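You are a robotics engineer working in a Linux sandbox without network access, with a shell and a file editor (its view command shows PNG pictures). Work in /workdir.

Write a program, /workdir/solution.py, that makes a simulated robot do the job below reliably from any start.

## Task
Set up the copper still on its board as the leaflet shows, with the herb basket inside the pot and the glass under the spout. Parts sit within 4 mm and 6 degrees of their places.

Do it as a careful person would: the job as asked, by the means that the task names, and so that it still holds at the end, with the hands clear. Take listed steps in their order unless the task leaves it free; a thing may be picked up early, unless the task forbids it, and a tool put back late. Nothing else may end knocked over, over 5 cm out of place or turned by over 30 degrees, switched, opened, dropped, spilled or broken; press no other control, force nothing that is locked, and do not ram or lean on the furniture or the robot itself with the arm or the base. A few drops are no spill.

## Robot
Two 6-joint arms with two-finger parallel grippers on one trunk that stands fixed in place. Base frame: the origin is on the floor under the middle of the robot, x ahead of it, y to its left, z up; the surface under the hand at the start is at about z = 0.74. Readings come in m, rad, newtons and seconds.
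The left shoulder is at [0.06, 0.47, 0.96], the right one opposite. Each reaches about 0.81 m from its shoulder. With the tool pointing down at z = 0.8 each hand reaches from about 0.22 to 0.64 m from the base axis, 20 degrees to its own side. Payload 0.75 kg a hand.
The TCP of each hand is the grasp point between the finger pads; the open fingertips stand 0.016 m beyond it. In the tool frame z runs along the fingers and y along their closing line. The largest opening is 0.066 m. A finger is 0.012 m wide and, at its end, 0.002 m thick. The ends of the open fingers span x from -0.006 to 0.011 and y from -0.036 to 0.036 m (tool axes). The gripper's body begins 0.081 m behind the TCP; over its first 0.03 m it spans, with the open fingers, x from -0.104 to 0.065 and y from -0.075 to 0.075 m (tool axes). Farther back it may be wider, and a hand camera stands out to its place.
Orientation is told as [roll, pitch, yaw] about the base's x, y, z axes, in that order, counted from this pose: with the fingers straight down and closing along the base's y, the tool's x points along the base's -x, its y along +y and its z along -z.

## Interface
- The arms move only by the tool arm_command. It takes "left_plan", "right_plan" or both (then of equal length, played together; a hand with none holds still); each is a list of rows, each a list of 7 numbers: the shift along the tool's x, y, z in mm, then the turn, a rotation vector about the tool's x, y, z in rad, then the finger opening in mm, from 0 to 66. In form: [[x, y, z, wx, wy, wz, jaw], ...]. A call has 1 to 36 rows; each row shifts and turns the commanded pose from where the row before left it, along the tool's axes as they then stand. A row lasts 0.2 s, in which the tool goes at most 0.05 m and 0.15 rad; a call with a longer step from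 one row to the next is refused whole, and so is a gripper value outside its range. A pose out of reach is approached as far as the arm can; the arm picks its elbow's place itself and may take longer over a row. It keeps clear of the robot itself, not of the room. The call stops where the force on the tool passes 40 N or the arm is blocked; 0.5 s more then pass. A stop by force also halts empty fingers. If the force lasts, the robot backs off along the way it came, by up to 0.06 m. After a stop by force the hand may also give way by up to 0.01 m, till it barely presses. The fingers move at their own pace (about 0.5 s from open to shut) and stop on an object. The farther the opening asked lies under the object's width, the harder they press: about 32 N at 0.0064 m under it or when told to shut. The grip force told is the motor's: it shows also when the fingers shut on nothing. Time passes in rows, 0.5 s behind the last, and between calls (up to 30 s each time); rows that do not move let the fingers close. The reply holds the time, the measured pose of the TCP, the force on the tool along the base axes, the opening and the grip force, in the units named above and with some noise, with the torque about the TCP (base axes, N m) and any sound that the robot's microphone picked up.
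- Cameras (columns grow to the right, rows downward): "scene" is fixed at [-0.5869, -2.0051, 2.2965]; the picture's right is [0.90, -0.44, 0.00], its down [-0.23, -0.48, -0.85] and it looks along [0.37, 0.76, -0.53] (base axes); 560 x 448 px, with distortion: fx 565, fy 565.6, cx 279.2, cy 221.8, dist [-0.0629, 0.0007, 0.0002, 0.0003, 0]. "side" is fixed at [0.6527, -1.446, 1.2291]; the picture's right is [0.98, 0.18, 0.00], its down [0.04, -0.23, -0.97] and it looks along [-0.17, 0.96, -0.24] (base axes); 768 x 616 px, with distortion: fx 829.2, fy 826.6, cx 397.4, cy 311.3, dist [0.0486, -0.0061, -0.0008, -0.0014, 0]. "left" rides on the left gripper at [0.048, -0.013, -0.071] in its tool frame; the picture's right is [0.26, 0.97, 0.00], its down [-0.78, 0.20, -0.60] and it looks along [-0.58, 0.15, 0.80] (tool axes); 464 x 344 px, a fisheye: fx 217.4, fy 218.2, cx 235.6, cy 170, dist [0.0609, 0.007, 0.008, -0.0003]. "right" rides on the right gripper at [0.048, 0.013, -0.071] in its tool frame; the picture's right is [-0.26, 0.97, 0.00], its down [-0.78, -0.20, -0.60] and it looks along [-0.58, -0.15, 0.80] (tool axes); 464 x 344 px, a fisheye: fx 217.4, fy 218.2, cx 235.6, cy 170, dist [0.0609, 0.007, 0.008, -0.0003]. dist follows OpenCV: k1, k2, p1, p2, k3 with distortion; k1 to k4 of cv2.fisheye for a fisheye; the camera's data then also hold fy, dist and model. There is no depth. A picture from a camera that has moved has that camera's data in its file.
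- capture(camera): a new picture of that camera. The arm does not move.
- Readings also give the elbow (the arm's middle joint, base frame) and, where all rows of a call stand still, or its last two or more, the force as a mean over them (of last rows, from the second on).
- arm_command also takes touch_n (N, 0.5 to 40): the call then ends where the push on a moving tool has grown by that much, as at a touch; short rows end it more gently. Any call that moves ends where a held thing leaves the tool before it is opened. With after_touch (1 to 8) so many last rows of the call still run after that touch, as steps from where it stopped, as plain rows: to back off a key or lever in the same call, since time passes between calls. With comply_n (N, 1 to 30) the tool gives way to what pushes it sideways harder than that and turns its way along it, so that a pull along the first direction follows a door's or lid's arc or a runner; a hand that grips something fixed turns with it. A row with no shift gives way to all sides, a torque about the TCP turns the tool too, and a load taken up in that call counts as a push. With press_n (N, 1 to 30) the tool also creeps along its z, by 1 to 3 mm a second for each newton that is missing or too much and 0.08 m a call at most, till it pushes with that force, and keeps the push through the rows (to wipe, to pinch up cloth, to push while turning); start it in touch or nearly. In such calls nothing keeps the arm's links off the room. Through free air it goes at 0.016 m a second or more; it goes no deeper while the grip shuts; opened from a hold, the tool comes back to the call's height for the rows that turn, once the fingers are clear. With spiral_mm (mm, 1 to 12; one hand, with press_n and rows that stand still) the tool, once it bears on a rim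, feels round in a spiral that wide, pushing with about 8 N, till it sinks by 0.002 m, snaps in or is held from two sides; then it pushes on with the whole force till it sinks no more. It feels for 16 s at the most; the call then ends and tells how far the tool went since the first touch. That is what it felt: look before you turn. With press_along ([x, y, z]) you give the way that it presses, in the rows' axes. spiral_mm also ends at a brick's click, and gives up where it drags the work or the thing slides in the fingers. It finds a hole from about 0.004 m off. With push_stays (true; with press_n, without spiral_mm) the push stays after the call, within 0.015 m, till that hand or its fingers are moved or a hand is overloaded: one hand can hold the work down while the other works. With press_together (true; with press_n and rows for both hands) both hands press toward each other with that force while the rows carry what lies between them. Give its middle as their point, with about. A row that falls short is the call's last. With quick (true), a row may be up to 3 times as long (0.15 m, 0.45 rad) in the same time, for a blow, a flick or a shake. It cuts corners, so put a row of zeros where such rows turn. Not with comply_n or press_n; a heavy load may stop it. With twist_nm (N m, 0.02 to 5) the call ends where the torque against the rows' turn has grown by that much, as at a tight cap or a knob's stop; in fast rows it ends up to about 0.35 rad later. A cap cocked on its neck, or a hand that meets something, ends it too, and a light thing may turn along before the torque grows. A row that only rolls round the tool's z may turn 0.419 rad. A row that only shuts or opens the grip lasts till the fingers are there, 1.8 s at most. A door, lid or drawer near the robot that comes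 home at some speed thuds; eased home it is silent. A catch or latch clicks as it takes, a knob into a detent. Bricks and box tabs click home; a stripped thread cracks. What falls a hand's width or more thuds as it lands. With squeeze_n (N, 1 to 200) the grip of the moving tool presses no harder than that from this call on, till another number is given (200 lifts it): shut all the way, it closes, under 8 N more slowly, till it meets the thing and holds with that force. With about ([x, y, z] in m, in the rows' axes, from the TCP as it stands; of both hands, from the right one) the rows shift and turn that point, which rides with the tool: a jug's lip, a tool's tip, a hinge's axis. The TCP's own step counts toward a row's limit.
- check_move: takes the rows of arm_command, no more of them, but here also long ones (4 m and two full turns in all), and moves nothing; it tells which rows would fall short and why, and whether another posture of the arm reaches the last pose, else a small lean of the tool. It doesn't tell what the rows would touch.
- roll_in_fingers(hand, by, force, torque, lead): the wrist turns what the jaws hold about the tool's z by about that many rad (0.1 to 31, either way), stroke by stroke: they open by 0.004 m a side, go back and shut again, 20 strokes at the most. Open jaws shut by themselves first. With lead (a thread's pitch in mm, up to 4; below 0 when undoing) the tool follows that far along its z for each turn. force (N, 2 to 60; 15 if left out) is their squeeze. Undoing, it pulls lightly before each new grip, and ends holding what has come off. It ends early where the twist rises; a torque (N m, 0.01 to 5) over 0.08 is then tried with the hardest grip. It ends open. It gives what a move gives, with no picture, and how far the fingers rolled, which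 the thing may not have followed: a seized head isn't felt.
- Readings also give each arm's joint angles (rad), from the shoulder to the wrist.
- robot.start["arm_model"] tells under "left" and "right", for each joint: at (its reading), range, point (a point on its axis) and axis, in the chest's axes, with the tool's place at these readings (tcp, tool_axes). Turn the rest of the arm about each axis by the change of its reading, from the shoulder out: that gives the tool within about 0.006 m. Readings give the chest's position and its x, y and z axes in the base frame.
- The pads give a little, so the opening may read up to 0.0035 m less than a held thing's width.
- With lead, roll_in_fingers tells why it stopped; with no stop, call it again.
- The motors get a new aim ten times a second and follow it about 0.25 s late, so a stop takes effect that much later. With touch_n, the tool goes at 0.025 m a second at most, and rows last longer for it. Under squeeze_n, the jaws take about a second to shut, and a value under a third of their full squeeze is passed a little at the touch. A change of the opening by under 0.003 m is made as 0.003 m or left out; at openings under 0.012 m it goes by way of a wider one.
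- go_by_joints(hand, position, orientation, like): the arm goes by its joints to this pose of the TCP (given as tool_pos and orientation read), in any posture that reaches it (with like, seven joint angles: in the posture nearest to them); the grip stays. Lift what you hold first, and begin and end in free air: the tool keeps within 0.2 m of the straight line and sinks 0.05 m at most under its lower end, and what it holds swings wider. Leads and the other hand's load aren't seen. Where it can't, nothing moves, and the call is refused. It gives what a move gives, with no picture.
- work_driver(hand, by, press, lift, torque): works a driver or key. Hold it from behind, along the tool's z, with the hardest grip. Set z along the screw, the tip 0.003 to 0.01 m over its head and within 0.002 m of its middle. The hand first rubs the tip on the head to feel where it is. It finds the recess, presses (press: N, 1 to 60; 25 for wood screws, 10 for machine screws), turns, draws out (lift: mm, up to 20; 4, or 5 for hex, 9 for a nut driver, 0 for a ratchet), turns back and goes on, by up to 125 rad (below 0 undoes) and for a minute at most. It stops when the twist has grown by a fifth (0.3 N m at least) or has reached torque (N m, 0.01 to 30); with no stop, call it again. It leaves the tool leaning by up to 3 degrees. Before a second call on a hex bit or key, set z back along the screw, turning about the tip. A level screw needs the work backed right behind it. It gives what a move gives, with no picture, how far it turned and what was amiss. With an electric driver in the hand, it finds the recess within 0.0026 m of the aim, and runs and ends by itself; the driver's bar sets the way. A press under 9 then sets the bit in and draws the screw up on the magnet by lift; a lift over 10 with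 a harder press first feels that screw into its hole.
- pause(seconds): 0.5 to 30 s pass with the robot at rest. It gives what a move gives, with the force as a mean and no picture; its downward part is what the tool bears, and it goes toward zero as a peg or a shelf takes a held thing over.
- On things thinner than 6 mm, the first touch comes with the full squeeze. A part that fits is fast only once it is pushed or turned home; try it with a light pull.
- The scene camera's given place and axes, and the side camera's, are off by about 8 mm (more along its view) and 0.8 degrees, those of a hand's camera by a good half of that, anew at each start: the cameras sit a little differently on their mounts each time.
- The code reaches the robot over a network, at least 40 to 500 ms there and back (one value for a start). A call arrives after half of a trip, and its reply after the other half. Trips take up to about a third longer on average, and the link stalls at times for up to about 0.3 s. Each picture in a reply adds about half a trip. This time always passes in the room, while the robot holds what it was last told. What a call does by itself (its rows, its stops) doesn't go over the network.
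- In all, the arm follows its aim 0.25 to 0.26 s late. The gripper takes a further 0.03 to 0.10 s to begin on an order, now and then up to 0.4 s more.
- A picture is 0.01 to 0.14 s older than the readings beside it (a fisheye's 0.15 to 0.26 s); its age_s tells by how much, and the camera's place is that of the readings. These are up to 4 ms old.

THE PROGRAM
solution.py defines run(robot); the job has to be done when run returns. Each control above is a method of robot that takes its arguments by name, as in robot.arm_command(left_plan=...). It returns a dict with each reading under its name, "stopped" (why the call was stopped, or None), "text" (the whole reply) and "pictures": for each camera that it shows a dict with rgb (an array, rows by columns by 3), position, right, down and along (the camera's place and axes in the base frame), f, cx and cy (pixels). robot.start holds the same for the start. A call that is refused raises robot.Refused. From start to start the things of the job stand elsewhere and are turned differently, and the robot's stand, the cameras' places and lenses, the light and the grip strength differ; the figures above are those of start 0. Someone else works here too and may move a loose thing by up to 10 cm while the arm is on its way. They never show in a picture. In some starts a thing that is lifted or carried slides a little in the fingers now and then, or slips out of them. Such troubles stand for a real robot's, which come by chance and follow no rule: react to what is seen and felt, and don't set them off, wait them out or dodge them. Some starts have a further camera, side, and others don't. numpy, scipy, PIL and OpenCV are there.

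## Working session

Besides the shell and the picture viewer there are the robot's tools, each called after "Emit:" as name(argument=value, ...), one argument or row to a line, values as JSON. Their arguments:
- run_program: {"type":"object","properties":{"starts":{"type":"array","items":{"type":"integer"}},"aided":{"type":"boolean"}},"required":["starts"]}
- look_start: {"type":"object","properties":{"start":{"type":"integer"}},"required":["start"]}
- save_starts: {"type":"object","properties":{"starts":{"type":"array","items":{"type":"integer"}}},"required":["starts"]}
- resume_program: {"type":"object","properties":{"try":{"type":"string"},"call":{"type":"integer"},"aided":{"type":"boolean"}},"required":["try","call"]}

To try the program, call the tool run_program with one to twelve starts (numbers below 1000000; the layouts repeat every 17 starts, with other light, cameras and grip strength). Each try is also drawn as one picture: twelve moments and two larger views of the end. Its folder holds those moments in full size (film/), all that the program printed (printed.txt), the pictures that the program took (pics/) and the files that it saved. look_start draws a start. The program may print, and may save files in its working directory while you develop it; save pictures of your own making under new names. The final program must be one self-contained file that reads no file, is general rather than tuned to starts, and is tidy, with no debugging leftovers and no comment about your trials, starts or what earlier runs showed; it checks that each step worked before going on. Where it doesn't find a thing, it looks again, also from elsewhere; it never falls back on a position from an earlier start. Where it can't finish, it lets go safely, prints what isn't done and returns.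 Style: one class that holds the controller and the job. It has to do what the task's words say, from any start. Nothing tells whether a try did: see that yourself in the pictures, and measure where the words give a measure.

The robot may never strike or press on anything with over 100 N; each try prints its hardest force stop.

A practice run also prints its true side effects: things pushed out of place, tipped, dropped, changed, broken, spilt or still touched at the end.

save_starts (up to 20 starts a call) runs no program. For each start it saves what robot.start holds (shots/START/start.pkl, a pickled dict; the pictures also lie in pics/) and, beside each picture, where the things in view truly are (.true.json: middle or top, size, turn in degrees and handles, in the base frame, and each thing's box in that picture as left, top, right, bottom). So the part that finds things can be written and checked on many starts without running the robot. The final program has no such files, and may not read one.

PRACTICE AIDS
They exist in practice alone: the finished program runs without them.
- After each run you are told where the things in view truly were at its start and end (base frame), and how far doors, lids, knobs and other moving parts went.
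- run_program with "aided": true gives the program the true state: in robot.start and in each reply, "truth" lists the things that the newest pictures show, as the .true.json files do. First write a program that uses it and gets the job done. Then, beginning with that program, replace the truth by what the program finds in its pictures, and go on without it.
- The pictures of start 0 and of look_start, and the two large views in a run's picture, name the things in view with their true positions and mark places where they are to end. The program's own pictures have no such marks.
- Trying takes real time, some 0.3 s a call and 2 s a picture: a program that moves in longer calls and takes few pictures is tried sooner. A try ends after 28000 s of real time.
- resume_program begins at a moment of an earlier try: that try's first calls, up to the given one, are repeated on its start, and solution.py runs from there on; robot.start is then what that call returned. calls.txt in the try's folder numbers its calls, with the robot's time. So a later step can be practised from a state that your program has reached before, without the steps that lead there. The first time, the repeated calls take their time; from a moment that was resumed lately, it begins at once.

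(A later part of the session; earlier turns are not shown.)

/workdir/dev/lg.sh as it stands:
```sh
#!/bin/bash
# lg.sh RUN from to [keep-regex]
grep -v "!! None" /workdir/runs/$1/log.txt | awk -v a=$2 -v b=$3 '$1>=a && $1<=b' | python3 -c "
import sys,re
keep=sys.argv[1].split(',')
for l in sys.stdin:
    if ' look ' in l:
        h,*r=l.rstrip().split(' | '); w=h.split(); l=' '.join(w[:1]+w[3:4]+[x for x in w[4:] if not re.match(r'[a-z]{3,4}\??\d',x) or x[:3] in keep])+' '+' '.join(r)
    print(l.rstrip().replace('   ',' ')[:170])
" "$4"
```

Emit:
run_program(
  starts=[211,151,209,218,221,222,217,212],
  aided=true,
)

```text
start 211: the program ran to its end; ended at 3058 s after 1020 calls; force stops 0; side effects: none; picture: runs/038_start211/film.png
truly, at the start (base frame, m): still board middle [0.551, 0.07, 0.798], turned 2.0 degrees; spirit burner middle [0.44, 0.241, 0.761], turned -7.0 degrees; still trivet middle [0.32, 0.135, 0.773], turned 6.0 degrees; copper still pot middle [0.594, 0.274, 0.792], turned 83.0 degrees; herb basket middle [0.471, 0.346, 0.772], turned -176.0 degrees; onion shaped still head middle [0.732, 0.405, 0.791], turned -30.0 degrees; little green glass middle [0.508, -0.265, 0.767], turned -163.0 degrees; worm cooler middle [0.342, -0.315, 0.788], turned 35.0 degrees; swan neck pipe middle [0.598, -0.173, 0.82], turned -98.0 degrees; dial thermometer middle [0.51, -0.387, 0.761], turned -133.0 degrees; thermometer holder middle [0.465, -0.185, 0.753], turned -90.0 degrees; pipe rest middle [0.597, -0.177, 0.791], turned -98.0 degrees
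truly, at the end (base frame, m): still board middle [0.602, 0.066, 0.798], turned 2.0 degrees; spirit burner middle [0.524, 0.082, 0.779], turned -34.0 degrees; still trivet middle [0.524, 0.08, 0.791], turned 122.0 degrees; copper still pot middle [0.524, 0.08, 0.868], turned 66.0 degrees; herb basket middle [0.524, 0.08, 0.914], turned 70.0 degrees; onion shaped still head middle [0.525, 0.079, 0.959], turned -47.0 degrees; little green glass middle [0.508, -0.265, 0.767], turned -163.0 degrees; worm cooler middle [0.342, -0.315, 0.788], turned 35.0 degrees; swan neck pipe middle [0.598, -0.173, 0.82], turned -98.0 degrees; dial thermometer middle [0.51, -0.387, 0.761], turned -133.0 degrees
Trouble with the burner: the board seems to have moved
Trouble with the burner: the left arm does not reach far enough with the burner
Trouble with the glass: no hand can bring the glass to its place
Trouble with the glass: no hand can bring the glass to its place
Trouble with the glass: no hand can bring the glass to its place
Trouble with the glass: no hand can bring the glass to its place
Trouble with the glass: no hand can bring the glass to its place
Trouble with the glass: no hand can bring the glass to its place
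Trouble with the glass: no hand can bring the glass to its place
Trouble with the glass: no hand can bring the glass to its place
Trouble with the glass: no hand can bring the glass to its place
Trouble with the glass: no hand can bring the glass to its place
Trouble with the glass: no hand can bring the glass to its place
Trouble with the glass: no hand can bring the glass to its place
Trouble with the glass: no hand can bring the glass to its place
Trouble with the glass: no hand can bring the glass to its place
Trouble with the glass: no hand can bring the glass to its place
Trouble with the glass: no hand can bring the glass to its place
Trouble with the glass: no hand can bring the glass to its place
Trouble with the glass: no hand can bring the glass to its place
Trouble with the glass: no hand can bring the glass to its place
Trouble with the glass: no hand can bring the glass to its place
Trouble with the glass: no hand can bring the glass to its place
Trouble with the glass: no hand can bring the glass to its place
Trouble with the glass: no hand can bring the glass to its place
home: 5 wall 3015

start 151: the program ran to its end; ended at 898 s after 521 calls; force stops 0; side effects: none; picture: runs/038_start151/film.png
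truly, at the start (base frame, m): still board middle [0.444, -0.044, 0.798], turned -92.0 degrees; spirit burner middle [0.3, 0.045, 0.761], turned 149.0 degrees; still trivet middle [0.338, 0.31, 0.773], turned 124.0 degrees; copper still pot middle [0.501, 0.233, 0.792], turned -74.0 degrees; herb basket middle [0.504, 0.419, 0.772], turned 70.0 degrees; onion shaped still head middle [0.632, -0.028, 0.791], turned 172.0 degrees; little green glass middle [0.295, -0.236, 0.767], turned -4.0 degrees; worm cooler middle [0.37, -0.447, 0.788], turned 27.0 degrees; swan neck pipe middle [0.673, -0.265, 0.82], turned -86.0 degrees; dial thermometer middle [0.62, -0.113, 0.761], turned 13.0 degrees; thermometer holder middle [0.465, -0.285, 0.753], turned -90.0 degrees; pipe rest middle [0.674, -0.27, 0.791], turned -86.0 degrees
truly, at the end (base frame, m): still board middle [0.444, -0.044, 0.798], turned -92.0 degrees; spirit burner middle [0.464, 0.033, 0.779], turned -130.0 degrees; still trivet middle [0.465, 0.034, 0.791], turned 28.0 degrees; copper still pot middle [0.465, 0.033, 0.868], turned -92.0 degrees; herb basket middle [0.465, 0.032, 0.914], turned 114.0 degrees; onion shaped still head middle [0.465, 0.033, 0.959], turned 135.0 degrees; little green glass middle [0.386, -0.124, 0.785], turned 107.0 degrees; worm cooler middle [0.442, -0.125, 0.888], turned -93.0 degrees; swan neck pipe middle [0.463, -0.043, 0.988], turned -92.0 degrees; dial thermometer middle [0.465, 0.033, 1.057], turned 21.0 degrees; thermometer holder middle [0.465, -0.285, 0.753], turned -90.0 degrees
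The still is set up.
home: 9 wall 1184

start 209: the program ran to its end; ended at 1020 s after 548 calls; force stops 0; side effects: none; picture: runs/038_start209/film.png
truly, at the start (base frame, m): still board middle [0.546, 0.04, 0.798], turned 176.0 degrees; spirit burner middle [0.332, 0.143, 0.761], turned -32.0 degrees; still trivet middle [0.307, 0.375, 0.773], turned 33.0 degrees; copper still pot middle [0.545, 0.291, 0.792], turned -71.0 degrees; herb basket middle [0.699, 0.274, 0.772], turned -147.0 degrees; onion shaped still head middle [0.647, 0.506, 0.791], turned 121.0 degrees; little green glass middle [0.349, -0.112, 0.767], turned -49.0 degrees; worm cooler middle [0.402, -0.396, 0.788], turned -2.0 degrees; swan neck pipe middle [0.595, -0.296, 0.82], turned -66.0 degrees; dial thermometer middle [0.482, -0.321, 0.761], turned 4.0 degrees; thermometer holder middle [0.465, -0.185, 0.753], turned -90.0 degrees; short divider middle [0.4, 0.973, 0.771], turned -90.0 degrees; short divider middle [0.4, 1.01, 0.771], turned -90.0 degrees; pipe rest middle [0.597, -0.299, 0.791], turned -66.0 degrees; mould peg middle [0.545, 0.973, 0.782], turned -90.0 degrees; short divider middle [0.4, 1.047, 0.771], turned -90.0 degrees
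truly, at the end (base frame, m): still board middle [0.547, 0.039, 0.798], turned 175.0 degrees; spirit burner middle [0.625, 0.015, 0.779], turned 23.0 degrees; still trivet middle [0.624, 0.015, 0.791], turned 175.0 degrees; copper still pot middle [0.625, 0.015, 0.868], turned -54.0 degrees; herb basket middle [0.625, 0.015, 0.914], turned -138.0 degrees; onion shaped still head middle [0.625, 0.015, 0.959], turned 93.0 degrees; little green glass middle [0.469, 0.101, 0.785], turned -43.0 degrees; worm cooler middle [0.466, 0.045, 0.888], turned 176.0 degrees; swan neck pipe middle [0.55, 0.02, 0.988], turned 175.0 degrees; dial thermometer middle [0.626, 0.015, 1.057], turned 7.0 degrees
The still is set up.
home: 9 wall 1360

start 218: the program ran to its end; ended at 1414 s after 854 calls; force stops 0; side effects: none; picture: runs/038_start218/film.png
truly, at the start (base frame, m): still board middle [0.455, -0.13, 0.798], turned -93.0 degrees; spirit burner middle [0.383, 0.084, 0.761], turned 124.0 degrees; still trivet middle [0.375, 0.24, 0.773], turned 48.0 degrees; copper still pot middle [0.568, 0.151, 0.792], turned -50.0 degrees; herb basket middle [0.564, 0.33, 0.772], turned -99.0 degrees; onion shaped still head middle [0.764, 0.216, 0.791], turned -110.0 degrees; little green glass middle [0.64, -0.111, 0.767], turned -137.0 degrees; worm cooler middle [0.517, -0.44, 0.788], turned -88.0 degrees; swan neck pipe middle [0.63, -0.4, 0.82], turned -90.0 degrees; dial thermometer middle [0.7, -0.439, 0.761], turned 94.0 degrees; thermometer holder middle [0.515, -0.335, 0.753], turned -90.0 degrees; pipe rest middle [0.63, -0.405, 0.791], turned -90.0 degrees
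truly, at the end (base frame, m): still board middle [0.455, -0.13, 0.798], turned -93.0 degrees; spirit burner middle [0.477, -0.054, 0.779], turned 79.0 degrees; still trivet middle [0.478, -0.054, 0.791], turned -93.0 degrees; copper still pot middle [0.478, -0.054, 0.868], turned -84.0 degrees; herb basket middle [0.479, -0.054, 0.914], turned 162.0 degrees; onion shaped still head middle [0.478, -0.053, 0.959], turned -111.0 degrees; little green glass middle [0.395, -0.209, 0.785], turned 137.0 degrees; worm cooler middle [0.45, -0.211, 0.888], turned -94.0 degrees; swan neck pipe middle [0.473, -0.128, 0.988], turned -94.0 degrees; dial thermometer middle [0.478, -0.052, 1.057], turned 80.0 degrees; thermometer holder middle [0.515, -0.335, 0.753], turned -90.0 degrees
Trouble with the cooler: the cooler is not where it was
The still is set up.
home: 9 wall 1744

start 221: the program ran to its end; ended at 1100 s after 606 calls; force stops 0; side effects: none; picture: runs/038_start221/film.png
truly, at the start (base frame, m): still board middle [0.473, -0.024, 0.798], turned -165.0 degrees; spirit burner middle [0.437, 0.195, 0.761], turned -146.0 degrees; still trivet middle [0.335, 0.319, 0.773], turned -83.0 degrees; copper still pot middle [0.519, 0.336, 0.792], turned -175.0 degrees; herb basket middle [0.747, 0.358, 0.772], turned -114.0 degrees; onion shaped still head middle [0.662, 0.183, 0.791], turned -108.0 degrees; little green glass middle [0.349, -0.209, 0.767], turned -179.0 degrees; worm cooler middle [0.421, -0.415, 0.788], turned -83.0 degrees; swan neck pipe middle [0.545, -0.334, 0.82], turned -86.0 degrees; dial thermometer middle [0.636, -0.303, 0.761], turned 118.0 degrees; thermometer holder middle [0.465, -0.285, 0.753], turned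 -90.0 degrees
truly, at the end (base frame, m): still board middle [0.473, -0.025, 0.798], turned -165.0 degrees; spirit burner middle [0.554, -0.021, 0.779], turned 102.0 degrees; still trivet middle [0.553, -0.021, 0.791], turned -45.0 degrees; copper still pot middle [0.554, -0.022, 0.868], turned -153.0 degrees; herb basket middle [0.554, -0.022, 0.914], turned -102.0 degrees; onion shaped still head middle [0.554, -0.023, 0.959], turned -147.0 degrees; little green glass middle [0.38, 0.007, 0.785], turned -120.0 degrees; worm cooler middle [0.394, -0.047, 0.888], turned -165.0 degrees; swan neck pipe middle [0.481, -0.043, 0.988], turned -165.0 degrees; dial thermometer middle [0.554, -0.024, 1.057], turned 110.0 degrees; thermometer holder middle [0.465, -0.285, 0.753], turned -90.0 degrees; pipe rest middle [0.546, -0.338, 0.791], turned -86.0 degrees
Trouble with the head: the head does not go into its seat
Trouble with the head: the head does not go into its seat
The still is set up.
home: 9 wall 1414

start 222: the program ran to its end; ended at 947 s after 482 calls; force stops 0; side effects: none; picture: runs/038_start222/film.png
truly, at the start (base frame, m): still board middle [0.455, -0.055, 0.798], turned 29.0 degrees; spirit burner middle [0.342, 0.153, 0.761], turned 18.0 degrees; still trivet middle [0.346, 0.271, 0.773], turned 90.0 degrees; copper still pot middle [0.503, 0.235, 0.792], turned 118.0 degrees; herb basket middle [0.555, 0.416, 0.772], turned 111.0 degrees; onion shaped still head middle [0.671, 0.261, 0.791], turned -100.0 degrees; little green glass middle [0.362, -0.315, 0.767], turned -22.0 degrees; worm cooler middle [0.385, -0.43, 0.788], turned -99.0 degrees; swan neck pipe middle [0.605, -0.342, 0.82], turned -70.0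 degrees; dial thermometer middle [0.496, -0.432, 0.761], turned -24.0 degrees; thermometer holder middle [0.465, -0.285, 0.753], turned -90.0 degrees; pipe rest middle [0.607, -0.346, 0.791], turned -70.0 degrees
truly, at the end (base frame, m): still board middle [0.452, 0.022, 0.798], turned 29.0 degrees; spirit burner middle [0.376, -0.001, 0.779], turned -130.0 degrees; still trivet middle [0.376, 0.001, 0.791], turned 29.0 degrees; copper still pot middle [0.376, 0.0, 0.868], turned 90.0 degrees; onion shaped still head middle [0.376, 0.001, 0.959], turned -128.0 degrees; little green glass middle [0.551, 0.015, 0.785], turned 130.0 degrees; worm cooler middle [0.524, 0.063, 0.888], turned 28.0 degrees; swan neck pipe middle [0.443, 0.038, 0.988], turned 29.0 degrees; dial thermometer middle [0.376, 0.001, 1.057], turned -97.0 degrees; thermometer holder middle [0.465, -0.285, 0.753], turned -90.0 degrees
Trouble with the burner: the board seems to have moved
The still is set up.
home: 9 wall 1210

start 217: the program ran to its end; ended at 3007 s after 978 calls; force stops 0; side effects: none; picture: runs/038_start217/film.png
truly, at the start (base frame, m): still board middle [0.438, -0.027, 0.798], turned -89.0 degrees; spirit burner middle [0.306, 0.216, 0.761], turned 60.0 degrees; still trivet middle [0.357, 0.347, 0.773], turned -174.0 degrees; copper still pot middle [0.514, 0.26, 0.792], turned -59.0 degrees; herb basket middle [0.64, 0.105, 0.772], turned 2.0 degrees; onion shaped still head middle [0.523, 0.412, 0.791], turned 97.0 degrees; little green glass middle [0.3, -0.078, 0.767], turned 74.0 degrees; worm cooler middle [0.464, -0.497, 0.788], turned -6.0 degrees; swan neck pipe middle [0.665, -0.231, 0.82], turned -84.0 degrees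; dial thermometer middle [0.357, -0.221, 0.761], turned -39.0 degrees; thermometer holder middle [0.465, -0.235, 0.753], turned -90.0 degrees; pipe rest middle [0.666, -0.235, 0.791], turned -84.0 degrees
truly, at the end (base frame, m): still board middle [0.438, -0.027, 0.798], turned -89.0 degrees; spirit burner middle [0.455, 0.05, 0.779], turned -155.0 degrees; still trivet middle [0.455, 0.051, 0.791], turned -89.0 degrees; copper still pot middle [0.456, 0.052, 0.868], turned -77.0 degrees; herb basket middle [0.456, 0.052, 0.914], turned -35.0 degrees; onion shaped still head middle [0.456, 0.052, 0.959], turned 94.0 degrees; little green glass middle [0.385, -0.109, 0.785], turned -162.0 degrees; worm cooler middle [0.441, -0.109, 0.888], turned -89.0 degrees; swan neck pipe middle [0.738, -0.177, 0.753], turned -96.0 degrees; dial thermometer middle [0.357, -0.221, 0.761], turned -39.0 degrees; thermometer holder middle [0.465, -0.235, 0.753], turned -90.0 degrees
Trouble with the pipe: the right arm was stopped: stopped in row 6 (right hand): the held thing left the tool; the commanded pose is now the measured one
Trouble with the pipe: no hand can bring the pipe to its place
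Trouble with the pipe: the rest seems to have moved
Trouble with the pipe: no hand can bring the pipe to its place
Trouble with the pipe: no hand can bring the pipe to its place
Trouble with the pipe: no hand can bring the pipe to its place
Trouble with the pipe: the fingers did not close on the pipe
Trouble with the pipe: no hand can bring the pipe to its place
Trouble with the pipe: no hand can bring the pipe to its place
Trouble with the pipe: no hand can bring the pipe to its place
Trouble with the pipe: no hand can bring the pipe to its place
Trouble with the pipe: no hand can bring the pipe to its place
Trouble with the pipe: no hand can bring the pipe to its place
Trouble with the pipe: no hand can bring the pipe to its place
Trouble with the pipe: no hand can bring the pipe to its place
Trouble with the pipe: no hand can bring the pipe to its place
Trouble with the pipe: no hand can bring the pipe to its place
Trouble with the pipe: no hand can bring the pipe to its place
Trouble with the pipe: no hand can bring the pipe to its place
Trouble with the pipe: no hand can bring the pipe to its place
Trouble with the pipe: no hand can bring the pipe to its place
home: 7 wall 3044

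start 212: the program ran to its end; ended at 953 s after 473 calls; force stops 0; side effects: none; picture: runs/038_start212/film.png
truly, at the start (base frame, m): still board middle [0.442, -0.005, 0.798], turned 177.0 degrees; spirit burner middle [0.393, 0.255, 0.761], turned -26.0 degrees; still trivet middle [0.318, 0.365, 0.773], turned -165.0 degrees; copper still pot middle [0.579, 0.311, 0.792], turned -1.0 degrees; herb basket middle [0.635, 0.195, 0.772], turned -70.0 degrees; onion shaped still head middle [0.61, 0.492, 0.791], turned 93.0 degrees; little green glass middle [0.318, -0.146, 0.767], turned -106.0 degrees; worm cooler middle [0.43, -0.37, 0.788], turned -110.0 degrees; swan neck pipe middle [0.588, -0.234, 0.82], turned -74.0 degrees; dial thermometer middle [0.388, -0.218, 0.761], turned 173.0 degrees; thermometer holder middle [0.465, -0.185, 0.753], turned -90.0 degrees; pipe rest middle [0.589, -0.238, 0.791], turned -74.0 degrees
truly, at the end (base frame, m): still board middle [0.442, -0.005, 0.798], turned 177.0 degrees; spirit burner middle [0.518, -0.027, 0.779], turned -165.0 degrees; still trivet middle [0.519, -0.028, 0.791], turned -64.0 degrees; copper still pot middle [0.519, -0.028, 0.868], turned -2.0 degrees; herb basket middle [0.519, -0.027, 0.914], turned -86.0 degrees; onion shaped still head middle [0.52, -0.028, 0.959], turned 76.0 degrees; little green glass middle [0.363, 0.055, 0.785], turned -106.0 degrees; worm cooler middle [0.36, 0.0, 0.888], turned 178.0 degrees; swan neck pipe middle [0.443, -0.023, 0.988], turned 176.0 degrees; dial thermometer middle [0.519, -0.027, 1.057], turned 120.0 degrees
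The still is set up.
home: 9 wall 1226
```

```bash
cd /workdir; export OMP_NUM_THREADS=1 OPENBLAS_NUM_THREADS=1; python dev/sum.py 038 | cut -c1-260 | grep -A11 "start211\|start217\|start218\|start221" | cut -c1-230; dev/lg.sh 038_start221 215 330 hea,pot,bas | head -90
```

```text
## 038_start211
  46 burn 263s low3 slide1 sup62/76 (0.6 0.7 -0.4) 46:l15; 63:MOVED board (50.0 -3.0 0.0); 66:board seems to have moved; 73:FIND; 114:left arm does not reach far enough; 118:SET_; 129:l53
  162 triv 74s low1 slide1 sup72/82 (-0.2 0.2 -0.6) yaw -0.1 162:l15
  204 pot 75s low1 slide0 sup63/73 (0.4 -0.5 0.0) 204:l30
  254 bask 70s low1 slide0 sup50/77 (1.5 -0.3 -0.6) 254:l37
  297 head 64s low1 slide0 sup71/76 (0.6 0.1 -0.2) 297:l45
  335 glas 2412s low0 slide0 sup72/78  339:no hand can bring glass to its pla; 345:FIND; 356:no hand can bring glass to its pla; 362:FIND; 416:no hand can bring glass to its pla; 422:FIND; 433:no hand can bring glass to its pla; 4
   1020 3058 END wall 3015 mem 353
## 038_start212
  46 burn 94s low1 slide0 sup35/79 (0.2 0.9 -0.6) 46:l53
  84 triv 66s low1 slide0 sup64/82 (0.8 -0.2 -0.5) yaw -0.2 84:l45
  119 pot 69s low1 slide0 sup69/79 (-1.0 0.3 0.7) 119:l75
--
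## 038_start217
  46 burn 109s low1 slide1 sup50/70 (0.2 -0.9 -0.4) 46:l15
  95 triv 82s low1 slide1 sup78/82 (0.8 -0.6 -0.4) yaw -0.0 95:l7
  143 pot 73s low1 slide0 sup65/71 (-0.0 1.6 -0.0) 143:l23
  181 bask 97s low2 slide1 sup57/68 (0.3 -1.1 0.5) 181:l60
  246 head 76s low1 slide1 sup66/72 (-0.3 0.1 -0.1) 246:l30
  285 glas 98s low1 slide1 sup52/77 (0.6 0.7 -0.3) 285:r8
  328 cool 110s low1 slide0 sup63/80 (0.9 0.3 0.2) yaw -1.1 336:r15
  375 pipe 2251s low0 slide0 sup29/73  375:r45; 391:!the held thing left the tool; the co; 393:right arm was stopped: stopped in ; 398:FIND; 400:MOVED rest (-3.0 -2.0 0.0); 410:no hand can bring pipe to its plac; 416:FIND; 428:r27
   978 3007 END wall 3044 mem 345
## 038_start218
  46 burn 84s low1 slide0 sup61/78 (-0.5 -0.6 -0.3) 46:r30
  80 triv 90s low1 slide0 sup76/81 (0.4 0.2 -0.4) yaw 0.0 80:l37
  139 pot 98s low1 slide0 sup67/81 (-0.4 -0.1 0.1) 139:l75
  208 bask 124s low2 slide1 sup60/76 (-0.1 -0.3 0.4) 208:l45
  307 head 84s low1 slide0 sup62/84 (-1.4 -0.7 0.7) 307:l82
  360 glas 78s low1 slide1 sup54/81 (-0.6 0.3 -0.1) 360:r45
  404 cool 147s low1 slide0 sup11/77 (-0.2 0.2 0.4) yaw -1.3 404:r0; 409:MOVED cooler (-87.0 38.0 0.0); 410:cooler is not where it was; 414:FIND; 430:r0
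  469 pipe 86s low1 slide1 sup77/87 (0.0 -0.1 -0.1) yaw 0.0 469:r30
  525 ther 482s low6 slide2 sup45/84 (0.3 1.0 0.9) 525:r45; 574:r48; 626:r51; 680:r48; 730:r48; 782:r51
  841 revi 41s low0 slide0 sup0/0  
   854 1414 END wall 1744 mem 339
## 038_start221
  46 burn 118s low2 slide1 sup48/79 (0.7 -0.1 -0.7) 46:l60
  100 triv 74s low1 slide0 sup68/82 (-0.3 0.8 -0.1) yaw -0.0 100:l45
  143 pot 81s low1 slide1 sup50/80 (1.2 0.2 0.3) 143:l75; 156:MOVED pot (4.0 -4.0 0.0)
  192 bask 80s low1 slide3 sup44/75 (-0.6 0.0 0.5) 192:l67
  247 head 276s low8 slide1 sup61/82 (-0.4 -0.7 0.1) 247:l68; 292:MOVED pot (0.0 -2.0 0.0); 303:head does not go into its seat; 323:MOVED basket (0.0 0.0 1.0); 362:head does not go into its seat
  405 glas 77s low2 slide1 sup63/82 (1.5 -2.4 -0.0) 405:r8
  449 cool 76s low1 slide0 sup69/82 (-0.6 -0.4 0.1) yaw -0.2 449:r15
  491 pipe 84s low1 slide2 sup62/81 (-0.9 0.0 -0.4) yaw 0.2 491:r45
  543 ther 86s low1 slide2 sup50/79 (0.2 -0.7 0.8) 543:r53
  593 revi 47s low0 slide0 sup0/0  
   606 1100 END wall 1414 mem 340
216 r pot53 bask69 grip (0.4 -0.6 59.1) w12.6 seat (-3.0 3.3 48.8) lean 0.6 true z930 tilt 1 d(-3.9 6.0 1.0)
216 t422 watch az 69 dip 32 d 0.17
217 t423  drive l 1 err (-2.7 1.0 -4.2) 0.8deg F(4.0 -7.8 -2.8)
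220 l bask77 grip (0.4 -0.6 59.2) w12.6 seat (-0.9 0.0 45.6) lean 0.5 true z927 tilt 1 d(-3.8 4.7 0.9)
222 r pot73 bask57 head82 grip (0.4 -0.5 59.2) w12.6 seat (-0.7 -1.0 47.3) lean 0.3 true z928 tilt 1 d(-3.4 4.7 1.5)
222 t434 watch az 6 dip 18 d 0.32
226 l bask76 grip (0.4 -0.5 59.2) w12.6 seat (-0.5 -0.5 42.9) lean 0.1 true z924 tilt 1 d(-4.2 4.3 1.1)
227 r pot75 bask64 head85 grip (0.4 -0.5 59.2) w12.6 seat (-0.4 -0.9 42.7) lean 0.2 true z924 tilt 1 d(-3.9 3.8 1.0)
229 l bask76 grip (0.4 -0.5 59.2) w12.6 seat (-0.1 -0.3 42.1) lean 0.1 true z924 tilt 1 d(-3.6 3.4 0.4)
230 r pot77 bask63 head84 grip (0.4 -0.5 59.2) w12.6 seat (-0.1 -0.3 42.2) lean 0.2 true z924 tilt 1 d(-3.4 3.4 0.5)
230 t440 LOWER left basket
232 l bask76 grip (0.6 -0.6 59.1) w12.6 seat (0.2 -0.9 34.9) lean 0.6 true z917 tilt 2 d(-3.2 3.9 0.2)
233 r pot80 bask71 head81 grip (0.6 -0.6 59.1) w12.6 seat (0.3 -1.0 34.9) lean 0.6 true z917 tilt 2 d(-3.0 3.7 0.2)
235 l pot63 bask75 grip (0.6 -0.6 59.2) w12.6 seat (-0.2 -0.6 28.0) lean 0.7 true z909 tilt 2 d(-3.4 3.2 1.3)
236 r pot80 bask66 head80 grip (0.6 -0.6 59.2) w12.6 seat (-0.2 -0.6 28.0) lean 0.7 true z909 tilt 2 d(-3.4 3.2 1.2)
238 l pot77 bask73 grip (0.7 -0.6 59.1) w12.6 seat (0.0 -0.2 13.9) lean 0.7 true z895 tilt 2 d(-3.3 3.6 1.1)
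239 r pot77 bask75 head80 grip (0.8 -0.7 59.1) w12.6 seat (-0.1 -0.1 13.9) lean 0.7 true z895 tilt 2 d(-3.4 3.7 1.1)
241 l pot84 bask76 grip (0.1 -0.4 59.1) w12.6 seat (0.6 -0.1 1.3) lean 0.9 true z883 tilt 2 d(-1.8 3.8 0.6)
242 r pot82 grip (0.1 -0.4 59.1) w12.6 seat (0.6 -0.1 1.3) lean 0.9 true z883 tilt 2 d(-1.8 3.8 0.6)
242 t450 LET_GO left basket
243 t452 jaw l 27 -> 26.8 F 0.0
244 l pot81 bask79 seat (0.1 -0.3 0.5) lean 1.0 true z882 tilt 0 d(-2.2 3.7 0.8)
245 t454 INSPECT basket
246 l pot80 bask74 head90 seat (0.1 -0.4 0.4) lean 1.0 true z882 tilt 0 d(-2.4 3.6 0.7)
247 r pot89 bask49 seat (-0.6 0.0 0.5) lean 1.0 true z882 tilt 0 d(-3.0 4.0 0.8)
247 t454 ===== head wall 640
247 t454 PICK left head tilt 68 at (0.0 0.0 92.0) from (65.9 18.7 74.0) q (0.3 0.9 1.4 2.1 0.5 -2.4)
249 t468  drive l 2 err (2.3 2.0 4.8) 1.3deg F(4.9 -1.7 -1.8)
250 l head79 pot82 bask79 lean 0.0 true z740 tilt 0 d(-2.9 4.2 -0.2)
252 l head90 pot85 lean 0.0 true z740 tilt 0 d(-2.9 4.2 -0.2)
254 l head87 pot87 lean 0.0 true z740 tilt 0 d(-2.9 4.2 -0.2)
257 l head85 pot79 lean 0.0 true z740 tilt 0 d(-2.9 4.2 -0.2)
258 t478 jaw l 0 -> 21.0 F 33.1
260 l head85 pot84 grip (-0.4 0.4 91.0) w21.0 lean 1.6 true z759 tilt 0 d(-4.2 4.6 -0.2)
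260 t479 INSERT left head
261 t486  drive l 3 err (-1.6 0.5 6.2) 0.9deg F(-13.6 10.0 -4.3)
262 l head86 grip (-0.4 0.5 91.1) w21.0 seat (-1.2 -0.9 37.5) lean 0.4 true z945 tilt 3 d(-5.0 4.0 0.9)
264 r pot76 head70 bask72 grip (-0.1 0.2 91.0) w21.0 seat (0.2 -4.0 39.4) lean 2.0 true z947 tilt 3 d(-3.5 2.0 0.8)
264 t493 watch az 55 dip 1 d 0.17
268 l head82 grip (-0.1 0.3 91.1) w21.0 seat (0.4 -0.5 20.1) lean 0.6 true z928 tilt 1 d(-4.4 3.5 0.5)
271 r pot85 head81 bask71 grip (-0.0 0.2 91.1) w21.0 seat (0.3 -1.8 23.0) lean 0.1 true z931 tilt 1 d(-4.5 3.2 0.4)
271 t509 watch az -9 dip 2 d 0.21
274 l head84 grip (-0.0 0.2 91.1) w21.0 seat (0.1 -0.3 16.5) lean 0.2 true z925 tilt 1 d(-4.7 3.6 -0.1)
275 r pot86 head74 bask?43 grip (0.1 0.1 91.1) w21.0 seat (0.2 -0.5 16.7) lean 0.2 true z925 tilt 1 d(-4.6 3.4 0.1)
275 t512 LOWER left head
276 t515  drive l 1 err (0.3 -0.9 6.9) 0.9deg F(18.1 -12.2 1.7)
277 l head85 grip (-0.3 0.5 91.2) w21.0 seat (-1.3 0.2 14.2) lean 1.7 true z922 tilt 1 d(-5.0 5.1 0.6)
278 r pot88 head64 grip (0.1 0.2 91.1) w21.0 seat (-0.6 -1.6 14.2) lean 0.4 true z922 tilt 1 d(-4.3 3.4 0.6)
280 l head87 grip (-0.4 0.6 91.1) w21.0 seat (-2.0 1.3 16.0) lean 2.2 true z924 tilt 0 d(-5.8 5.2 0.5)
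283 r pot66 head67 bask70 grip (-0.1 0.4 91.0) w21.0 seat (0.0 -1.5 21.2) lean 0.3 true z929 tilt 1 d(-4.8 3.4 0.6)
283 t530 watch az 85 dip 1 d 0.17
286 l head81 grip (-0.0 0.4 91.0) w21.0 seat (0.1 0.9 17.5) lean 0.6 true z925 tilt 1 d(-4.7 3.8 1.0)
287 r pot67 head70 bask71 grip (0.0 0.4 91.0) w21.0 seat (0.2 0.5 17.8) lean 0.3 true z925 tilt 1 d(-4.7 3.4 1.2)
287 t533 LOWER left head
288 t536  drive l 1 err (0.9 -1.3 7.3) 0.9deg F(16.2 -11.6 2.6)
289 l head84 grip (-0.3 0.6 91.3) w21.0 seat (-0.9 1.1 14.4) lean 2.5 true z922 tilt 0 d(-5.7 5.0 0.8)
290 r pot63 head63 grip (0.0 0.6 91.1) w21.0 seat (0.8 -0.9 14.6) lean 0.9 true z922 tilt 0 d(-4.0 3.1 1.0)
291 t538  drive l 1 err (-0.8 1.0 -5.5) 0.7deg F(-2.5 1.2 -4.4)
292 t538  MOVED pot (0.0 -2.0 0.0) yaw 0.0 tilt 0
292 l head86 grip (-0.4 0.8 91.1) w21.0 seat (-1.7 2.1 14.8) lean 3.1 true z922 tilt 1 d(-6.5 5.0 1.3)
295 r pot79 head74 bask65 grip (0.4 0.2 91.1) w21.0 seat (-0.8 0.4 18.2) lean 0.9 true z926 tilt 0 d(-5.6 4.3 0.7)
295 t550 watch az 10 dip 1 d 0.17
297 l head87 grip (0.3 0.2 91.1) w21.0 seat (0.8 0.5 16.0) lean 0.4 true z924 tilt 1 d(-4.1 3.4 0.5)
298 r pot80 head72 bask70 grip (0.4 0.1 91.1) w21.0 seat (0.6 0.5 16.3) lean 0.2 true z924 tilt 1 d(-4.2 3.4 0.7)
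298 t552 LOWER left head
299 t554  drive l 1 err (1.1 -0.4 6.4) 0.7deg F(9.4 -5.8 -1.5)
300 l head88 grip (-0.1 0.5 91.2) w20.8 seat (-0.7 2.0 12.7) lean 2.0 true z920 tilt 0 d(-5.5 4.9 1.1)
301 r pot81 head69 grip (0.5 0.0 91.1) w20.8 seat (-0.2 1.0 12.6) lean 0.7 true z920 tilt 0 d(-5.0 3.9 1.0)
303 l head88 grip (-0.0 0.4 90.9) w20.8 seat (-2.3 1.1 16.5) lean 1.3 true z924 tilt 1 d(-6.1 4.0 0.9)
303 t556 FAIL in insert Failure('the head does not go into its seat')
303 t556 FAIL in advance Failure('the head does not go into its seat')
303 t556 RECOVER
304 t558 jaw l 0 -> 20.8 F 33.5
305 t559 jaw r 66 -> 66.0 F 0.0
306 t566 INSERT left head
308 l head85 grip (-0.3 0.6 90.9) w20.8 seat (1.8 -0.5 31.9) lean 0.8 true z940 tilt 3 d(-4.0 4.4 0.3)
310 r pot77 head72 bask73 grip (0.2 0.2 90.9) w20.8 seat (3.4 -1.0 31.8) lean 2.1 true z939 tilt 3 d(-2.3 3.9 1.2)
310 t579 watch az 55 dip 1 d 0.17
315 l head84 grip (0.2 0.2 91.0) w20.8 seat (-1.6 0.7 22.7) lean 0.5 true z931 tilt 1 d(-4.4 3.6 0.1)
318 r pot79 head77 bask82 grip (0.2 0.2 91.0) w20.8 seat (-0.8 0.6 25.1) lean 0.1 true z933 tilt 1 d(-4.5 4.4 0.5)
318 t597 watch az 6 dip 2 d 0.26
320 l head85 grip (0.2 0.2 91.0) w20.8 seat (-0.2 0.6 17.4) lean 0.4 true z925 tilt 1 d(-4.9 4.5 0.8)
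321 r pot80 head78 grip (0.2 0.2 91.0) w20.8 seat (0.0 0.5 17.5) lean 0.4 true z926 tilt 1 d(-4.7 4.4 -0.1)
321 t599 LOWER left head
322 t601  drive l 1 err (1.0 0.5 6.8) 1.0deg F(10.2 -11.4 -1.5)
323 t601  MOVED basket (0.0 0.0 1.0) yaw 0.0 tilt 3
323 l head86 grip (-0.3 0.6 91.1) w20.8 seat (-1.0 0.4 14.0) lean 1.4 true z922 tilt 1 d(-5.7 4.2 0.5)
324 r pot80 head61 grip (0.0 0.3 91.1) w20.8 seat (-0.3 0.4 13.7) lean 0.6 true z922 tilt 1 d(-5.0 4.2 0.2)
326 l head83 grip (-0.1 0.3 91.1) w20.8 seat (1.2 -1.9 24.4) lean 0.5 true z933 tilt 1 d(-5.6 3.9 -0.1)
329 r pot64 head68 bask66 grip (0.2 0.2 91.0) w20.8 seat (2.0 -1.5 23.2) lean 0.7 true z931 tilt 1 d(-3.7 3.4 0.6)
```

```bash
cd /workdir; cat src/5_grasps.py | sed -n 1,59p; sed -n 110,200p src/5_grasps.py; cat src/3_arm.py; cat dev/q2.py
```

```text
# ---------------------------------------------------------------- grasps and viewpoints

PAD = np.array([3, 0, 9]) * MM  # where in the tool frame a part is gripped
BACK_OFF = 0.05
HOVER = 0.018
LEAST_RELEASE = 0.005  # the least by which the fingers open to let go
GRAZE = -0.0025  # the shapes are generous, so this much overlap will do as a last resort
STOPOVER_COST = 2.0
TABLE_EDGE = 0.22
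AZIMUTHS = np.arange(0, 360, 7.5) * DEG
FINE_TURNS = np.arange(0, 360, 3.75) * DEG
TILTS = np.arange(-15, 91, 7.5) * DEG
RESCUE = 1.5  # the cost of a grasp that is meant for a part that has fallen over


def grasp_at(point, axes):
    return frame(np.array(point) * MM, axes) @ frame(-PAD)


def upright_grasps(height, width, cost=0.0, round_part=True, azimuths=AZIMUTHS, tilts=TILTS):
    """Grasps on an upright cylinder. Those of one kind are the same grasp if the part is turned."""
    return [(grasp_at((0, 0, height), aimed(azimuth, tilt)), width, (height, tilt, round_part or azimuth), cost)
            for azimuth in azimuths for tilt in tilts]


def rescue_grasps(height, width):
    """Grasps on a cylinder from its side and from its foot."""
    return upright_grasps(height, width, RESCUE, azimuths=AZIMUTHS[::2], tilts=np.arange(60, 181, 15) * DEG)


def ring_grasps(radius, height, width, tilts=TILTS):
    """Grasps across the wall of a ring that stands on three legs."""
    return [(grasp_at((radius * np.cos(angle), radius * np.sin(angle), height), aimed(angle + side * np.pi / 2, tilt)),
             width, (tilt, side, i % (len(AZIMUTHS) // 3)), min(0.5 * tilt ** 2, RESCUE))
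            for i, angle in enumerate(AZIMUTHS) for side in (1, -1) for tilt in tilts]


def rim_grasps(radius, height, width):
    """Grasps on the upper and lower face of a ring, from outside."""
    on_edge = [rotation([0, 0, side * np.pi / 2]) for side in (1, -1)]
    return [(grasp_at((radius * np.cos(angle), radius * np.sin(angle), height),
                      aimed(angle + np.pi + slant * DEG, np.pi / 2) @ roll), width, (slant, k, i % 8, "rim"), RESCUE)
            for i, angle in enumerate(AZIMUTHS[::2]) for slant in (-35, 0, 35) for k, roll in enumerate(on_edge)]


def bar_grasps(point, slope, width, cost):
    """Grasps on a bar that runs along x and rises by `slope` degrees."""
    bar, grasps = np.array([np.cos(slope * DEG), 0, np.sin(slope * DEG)]), []
    for azimuth in AZIMUTHS[::2]:
        for tilt in TILTS[TILTS > 0]:
            along = aimed(azimuth, tilt)[:, 2]
            for side in (1, -1):
                closing = side * unit(np.cross(along, bar))
                if abs(along @ bar) < 0.93:
                    grasps.append((grasp_at(point, np.c_[np.cross(closing, along), closing, along]), width,
                                   (tilt, azimuth, side, point[0]), cost + 0.4 * (along @ bar) ** 2))
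    return grasps

def backed(tool, distance=BACK_OFF):
    return tool @ frame(-UP * distance)


def same_turns(name):
    """The turns about its upright that leave a part as it is."""
    return [spin(angle) for angle in (np.arange(0, 6.28, PERIOD[name]) if name in PERIOD else FINE_TURNS)]


def best_of_kind(name, costs):
    """For each grasp, the least cost among those of its kind."""
    kinds = PARTS[name].kind
    least = np.full(kinds.max() + 1, np.inf)
    np.minimum.at(least, kinds, costs)
    return least[kinds]


def graspable(name):
    """A part's grasps, with those ruled out in which the hand would meet the part itself."""
    grasps, cloud = PARTS[name], SHAPES[name].cloud
    if not grasps.checked:
        for i, tool in enumerate(grasps.frames):
            way_in = [hand_room(backed(tool, back), grasps.opening[i], cloud) for back in (0, 0.012, 0.025)]
            if hand_room(tool, grasps.width[i] + 4 * MM, cloud) < 0 or min(way_in) < 2 * MM:
                grasps.cost[i] = np.inf
        grasps.checked = True
    return grasps


def free_air(points, fence=0.70):
    """The least distance of points from the table, the robot's platform and the leaflet's stand."""
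    x, y, z = points.T
    leaflet = np.maximum(0.87 * (fence + 0.55 * (z - TABLE) - x), np.abs(y) - 0.42)
    return min(z.min() - TABLE, np.maximum(x - 0.22, z - 0.91).min(), leaflet.min(), 0.84 - x.max())


def free_spots(name, scene):
    """Points on the table with room for a part."""
    radius = np.abs([SHAPES[name].low[:2], SHAPES[name].high[:2]]).max() * (0.75 if name == "pipe" else 1)
    spots = np.mgrid[0.3:0.67:0.02, -0.44:0.45:0.02, TABLE:1:1].reshape(3, -1).T
    clear = cKDTree(scene[:, :2]).query(spots[:, :2])[0] - radius
    return spots[(clear > 0.015) & (spots[:, 0] - radius > TABLE_EDGE + 0.01)]


def fall_cost(name, pose):
    """What it is worth to keep a part low and away from the table's edge, in case it slips."""
    x, _, z = apply(pose, middle_of(name))
    return 4 * max(z - 0.88, 0) + 7 * max(TABLE_EDGE + 0.22 - x, 0)


def arm_cloud(hand, tool, width, step=3):
    """Points on the surface of a whole arm."""
    chain = linkage(hand, joints_for(hand, tool))
    links = np.r_[np.linspace(SHOULDER[hand], chain.elbow, 12), np.linspace(chain.elbow, chain.wrist, 16)]
    around = unit(np.delete(np.indices((3, 3, 3)).reshape(3, -1).T - 1.0, 13, 0)) * LINK_RADIUS
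    return np.concatenate([(links[:, None] + around).reshape(-1, 3)]
                          + [apply(pose, model.cloud[::step]) for model, pose in hand_pieces(tool, width)])


def room(hand, tool, width, scene, load=None):
    """The least distance of a hand, its forearm and its load (a shape and its pose in the hand) from all else."""
    least = min(hand_room(tool, width, scene), free_air(apply(tool, finger_corners(width)), 0.8),
                free_air(apply(tool, PALM_CORNERS)))
    high = scene[scene[:, 2] > 0.9]
    if len(high):
        chain = linkage(hand, joints_for(hand, tool))
        along = chain.wrist - chain.elbow
        nearest = chain.elbow + np.outer(np.clip((high - chain.elbow) @ along / FOREARM ** 2, 0, 1.05), along)
        least = min(least, np.linalg.norm(high - nearest, axis=1).min() - LINK_RADIUS)
    if load:
        model, pose = load[0], tool @ load[1]
        local = apply(inverse(pose), scene)
        local = local[((local > model.low - 0.03) & (local < model.high + 0.03)).all(1)]
        least = min(least, distance_to(model, local).min(initial=0.03), free_air(apply(pose, model.cloud[::4]), 0.8))
    return least


def viewpoints(mount, target, distances):
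    """Tool frames from which the camera has a target over the fingers, and the ways in which it then looks."""
    axes = np.array([aimed(azimuth, tilt) for azimuth in AZIMUTHS[::2] for tilt in TILTS[2::2]])
    rays = [mount[:3, :3] @ unit(np.array([side, up, 1])) for side, up in ((-0.5, -0.62), (0, -0.4), (0.5, -0.62))]
    axes, ways = np.tile(axes, (len(rays), 1, 1)), np.concatenate([axes @ ray for ray in rays])
    tools = np.tile(np.eye(4), (len(distances), len(axes), 1, 1))
    tools[..., :3, :3] = axes
    tools[..., :3, 3] = target - np.multiply.outer(distances, ways) - axes @ mount[:3, 3]
    return tools.reshape(-1, 4, 4), np.tile(ways, (len(distances), 1)), np.repeat(distances, len(axes))


# ---------------------------------------------------------------- the arms

HANDS = ("left", "right")
OTHER = {"left": "right", "right": "left"}
SIDE = {"left": 1, "right": -1}
SHOULDER = {hand: np.array([0.06, 0.47 * SIDE[hand], 0.96]) for hand in HANDS}
SENSE = {"left": np.array([-1, 1, 1, -1, 1, -1]), "right": np.ones(6)}
UPPER_ARM, FOREARM, WRIST = np.array([0.06, 0, 0.3]), 0.3, 0.2
LINK_RADIUS = 0.052
CROOK = np.arctan2(UPPER_ARM[0], UPPER_ARM[2])
JOINT_LOW = np.array([-3.054, -1.815, 0.035, -3.054, -1.833, -3.054])
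JOINT_HIGH = np.array([3.054, 1.222, 3.107, 3.054, 2.199, 3.054])
FINGERS_DOWN = np.diag([-1.0, 1, -1])
OPEN = 0.066


def aimed(azimuth, tilt):
    """Tool axes: fingers down, then tilted toward the azimuth; they close level."""
    return rotation([0, 0, azimuth]) @ rotation([0, -tilt, 0]) @ FINGERS_DOWN


def linkage(hand, joints):
    """The tool frame and, for each joint, its axis and a point on it."""
    q = joints * SENSE[hand]
    waist = rotation([0, 0, q[0]])
    elbow = SHOULDER[hand] + waist @ rotation([0, q[1], 0]) @ UPPER_ARM
    forearm = waist @ rotation([0, q[1] + q[2], 0])
    wrist = elbow + FOREARM * forearm[:, 2]
    rolled = forearm @ rotation([0, 0, q[3]])
    axes = rolled @ rotation([0, q[4], 0]) @ rotation([0, 0, q[5]])
    return SimpleNamespace(
        tool=frame(wrist + WRIST * axes[:, 2], axes), elbow=elbow, wrist=wrist,
        axes=np.array([UP, waist[:, 1], waist[:, 1], forearm[:, 2], rolled[:, 1], axes[:, 2]]) * SENSE[hand][:, None],
        points=np.array([SHOULDER[hand], SHOULDER[hand], elbow, wrist, wrist, wrist]))


def joints_for(hand, tools):
    """The joint angles for tool frames, elbow up; an unreachable frame gives a straight arm."""
    wrist = tools[..., :3, 3] - WRIST * tools[..., :3, 2] - SHOULDER[hand]
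    x, y, z = np.moveaxis(wrist, -1, 0)
    upper = np.linalg.norm(UPPER_ARM)
    bend = np.arccos(np.clip((x * x + y * y + z * z - upper ** 2 - FOREARM ** 2) / (2 * upper * FOREARM), -1, 1))
    waist = np.arctan2(y, x)
    pitch = np.arctan2(np.hypot(x, y), z) - np.arctan2(FOREARM * np.sin(bend), upper + FOREARM * np.cos(bend))
    cw, sw, cp, sp = np.cos(waist), np.sin(waist), np.cos(pitch + bend), np.sin(pitch + bend)
    forearm = np.stack([np.stack(row, -1) for row in
                        [(cw * cp, sw * cp, -sp), (-sw, cw, 0 * cw), (cw * sp, sw * sp, cp)]], -2)
    rest = forearm @ tools[..., :3, :3]
    return SENSE[hand] * np.stack([
        waist, pitch - CROOK, bend + CROOK, np.arctan2(rest[..., 1, 2], rest[..., 0, 2]),
        np.arccos(np.clip(rest[..., 2, 2], -1, 1)), np.arctan2(rest[..., 2, 1], -rest[..., 2, 0])], -1)


def strain(joints, spare=0.0):
    """How awkward postures are: infinite at the limits, and near a straight elbow or wrist."""
    bend, wrist = joints[..., 2] - CROOK, joints[..., 4]
    room = np.minimum(joints - JOINT_LOW, JOINT_HIGH - joints).min(-1)
    cost = (6 * np.maximum(1.0 - bend, 0) ** 2 + 8 * np.maximum(0.55 - wrist, 0) ** 2 + (room < 0.04)
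            + 4 * np.maximum(0.5 - room, 0) ** 2 + np.abs(joints) @ [0, 0, 0, 0.03, 0, 0.02])
    return np.where((bend > 0.36 + spare) & (wrist > 0.2 + spare) & (room > 0.012 + 0.6 * spare), cost, np.inf)


def torques_of(chain, centre, mass):
    arms = centre - chain.points
    return 9.8 * mass * (chain.axes[:, 1] * arms[:, 0] - chain.axes[:, 0] * arms[:, 1])


def weight_torques(hand, chain):
    """What the weight of the links asks of each joint, in N m."""
    return (torques_of(chain, (SHOULDER[hand] + chain.elbow) / 2, 0.8) * (np.arange(6) < 2)
            + torques_of(chain, (chain.elbow + chain.wrist) / 2, 0.8) * (np.arange(6) < 3)
            + torques_of(chain, apply(chain.tool, np.array([-0.01, 0, -0.12])), 0.7))


def shoulder_torques(hand, tools, mass):
    """What the arm and a load at the tool ask of the shoulder, in N m, for many tool frames."""
    joints = joints_for(hand, tools) * SENSE[hand]
    outward = np.stack([np.cos(joints[..., 0]), np.sin(joints[..., 0])], -1)
    elbow = np.linalg.norm(UPPER_ARM) * np.sin(joints[..., 1] + CROOK)
    wrist, palm, load = ((((tools @ [0, 0, -back, 1])[..., :2] - SHOULDER[hand][:2]) * outward).sum(-1)
                         for back in (WRIST, 0.12, 0))
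    return 9.8 * (0.8 * elbow + 0.4 * wrist + 0.7 * palm + mass * load)


def servo_lag(weight, load):
    """How far a joint's aim has to lead it: the middle of its band of friction, and half that band's width."""
    middle = -np.array([0, 2, 2, 0, 1, 0]) - [0, 3.4, 3, 0, 0, 0] * weight - [0, 3.8, 4.4, 100, 27, 96] * load
    band = np.array([2.3, 7.5, 6.5, 2.5, 3, 1]) + [0, 1.85, 0, 0, 0, 0] * np.abs(weight + load)
    return middle / 1000, band / 1000


# The finger on the tool's +y side; y counts from the opening at the fingertips.
FINGER_PIECES = [
    [(-2, 0, 16), (8, 0, 16), (-2, 2, 16), (8, 2, 16), (19, 5.5, -38), (19, 25.7, -38),
     (-27, 7, -54), (-27, 14, -54), (-12, 26, -54), (19, 31, -54)],
    [(x, y, z) for x, z in [(19.5, -38), (24, -45), (26, -52), (24, -58), (0, -58)] for y in (6.5, 31)],
    [(x, y, z) for x in (-28, 20) for y in (7, 34) for z in (-54, -90)],
]
FINGER_EDGES = [  # two ends and the way out of the finger
    [(-1.8, 0, 16), (-26.9, 7, -53), (-1, -1, 0)],
    [(-2, 0, 16), (7.9, 0.1, 16), (0, -1, 1)],
    [(8, 2.1, 16), (18.6, 25.7, -37.9), (1, 1, 0.5)],
    [(9.7, 6.4, -43.6), (4.6, 3.5, -17), (-1, -1, 0)],
]


def finger(side):
    mirror = np.array([1, side, 1])
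    model = shape(*[convex(np.array(piece) * mirror) for piece in FINGER_PIECES])
    model.hulls = [np.concatenate([crease[0] for crease in s.creases]) for s in model.solids]
    return model


def finger_edges(width):
    """The straight edges of both fingers, by which a hand's camera finds its own place."""
    creases = [straight_crease(*(np.array([a, b]) * MM + [0, width / 2, 0]) * [1, side, 1],
                               np.array(out) * [1, side, 1], 1.5 * MM)
               for a, b, out in FINGER_EDGES for side in (1, -1)]
    model = shape(solid([], creases, None, np.zeros(3), np.zeros(3)))
    model.solids = ()
    return model


FINGER = {side: finger(side) for side in (1, -1)}
PALM_PIECES = [  # the rail, the wrist, the camera on its bracket, and the fisheye
    [(x, y, z) for x in (-32, 28) for y in (-75, 75) for z in (-100, -81)],
    [(x, y, z) for x in (-32, 28) for y in (-30, 30) for z in (-215, -100)],
    [(x, y, z) for x, z in [(-30, -112), (-30, -146), (-100, -100), (-112, -128), (-75, -146)] for y in (-23, 23)],
    [(x, y, z) for x, z in [(66, -79), (56, -66), (28, -80), (28, -90), (50, -89)] for y in (-24, 24)],
]
PALM = shape(*map(convex, PALM_PIECES))
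PALM_CORNERS = np.concatenate(PALM_PIECES) * MM
FINGER_CORNERS = np.concatenate(FINGER_PIECES) * MM


def hand_pieces(tool, width):
    """The shapes of a hand, each with its frame."""
    return [(PALM, tool)] + [(FINGER[side], tool @ frame([0, side * width / 2, 0])) for side in (1, -1)]


FINGER_DISTANCE = distance_table(FINGER[1], 1.5 * MM)
PALM_DISTANCE = distance_table(PALM, 2 * MM)


def hand_room(tool, width, points):
    """The least distance of points from a hand."""
    local = apply(inverse(tool), points)
    local = local[((local > PALM.low - 0.03) & (local < [0.095, 0.105, 0.045])).all(1)]
    if not len(local):
        return 0.03
    beside = np.c_[local[:, 0], np.abs(local[:, 1]) - width / 2, local[:, 2]]
    return min(PALM_DISTANCE(local).min(), FINGER_DISTANCE(beside).min())


def finger_corners(width):
    corners = FINGER_CORNERS + [0, width / 2, 0]
    return np.r_[corners, corners * [1, -1, 1]]
from lib import *
from v import load
def state(run,tag):
    B=StillBuilder.__new__(StillBuilder); D,n,T=pickle.load(open(f'/workdir/runs/{run}/st/{tag}.pkl','rb')); B.__dict__.update(D); B.__dict__.setdefault('dead_ends',Counter()); return B
def tl(T): return round(np.degrees(np.arccos(-T[2,2])))
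if __name__=='__main__':
  for run,tag,call,n in (('024_start52','c174',169,'trivet'),('024_start49','c365',359,'head')):
    B=state(run,tag); P=load(run,call).d['poses'][n]; B.believe(n,P,spread(1,1)); print(n,P[:3,3],'axis',P[:3,2])
    part=graspable(n); scene=B.clouds([n])
    for h in HANDS:
        r=part.cost+B.reach_costs(h,n,P@part.frames,HOVER); c=B.hold_costs(h,n,(part.frames,part.opening,part.cost),P,HOVER,scene)
        print(h,len(c),'self-free',np.isfinite(part.cost).sum(),'reach',np.isfinite(r).sum(),'room',np.isfinite(c).sum())
        for i in np.argsort(c)[:min(6,np.isfinite(c).sum())]: print('   ',c[i].round(1),'part tilt',tl(part.frames[i]),'world',tl(P@part.frames[i]),apply(P@part.frames[i],PAD))
        for i in np.argsort(r)[:min(4,np.isfinite(r).sum())]: print('  r',r[i].round(1),'part tilt',tl(part.frames[i]),'world',tl(P@part.frames[i]),apply(P@part.frames[i],PAD),round(room(h,P@part.frames[i],part.opening[i],scene)*1e3,1))
    try: print(B.best_grasp(n))
    except Failure as e: print(e)
```

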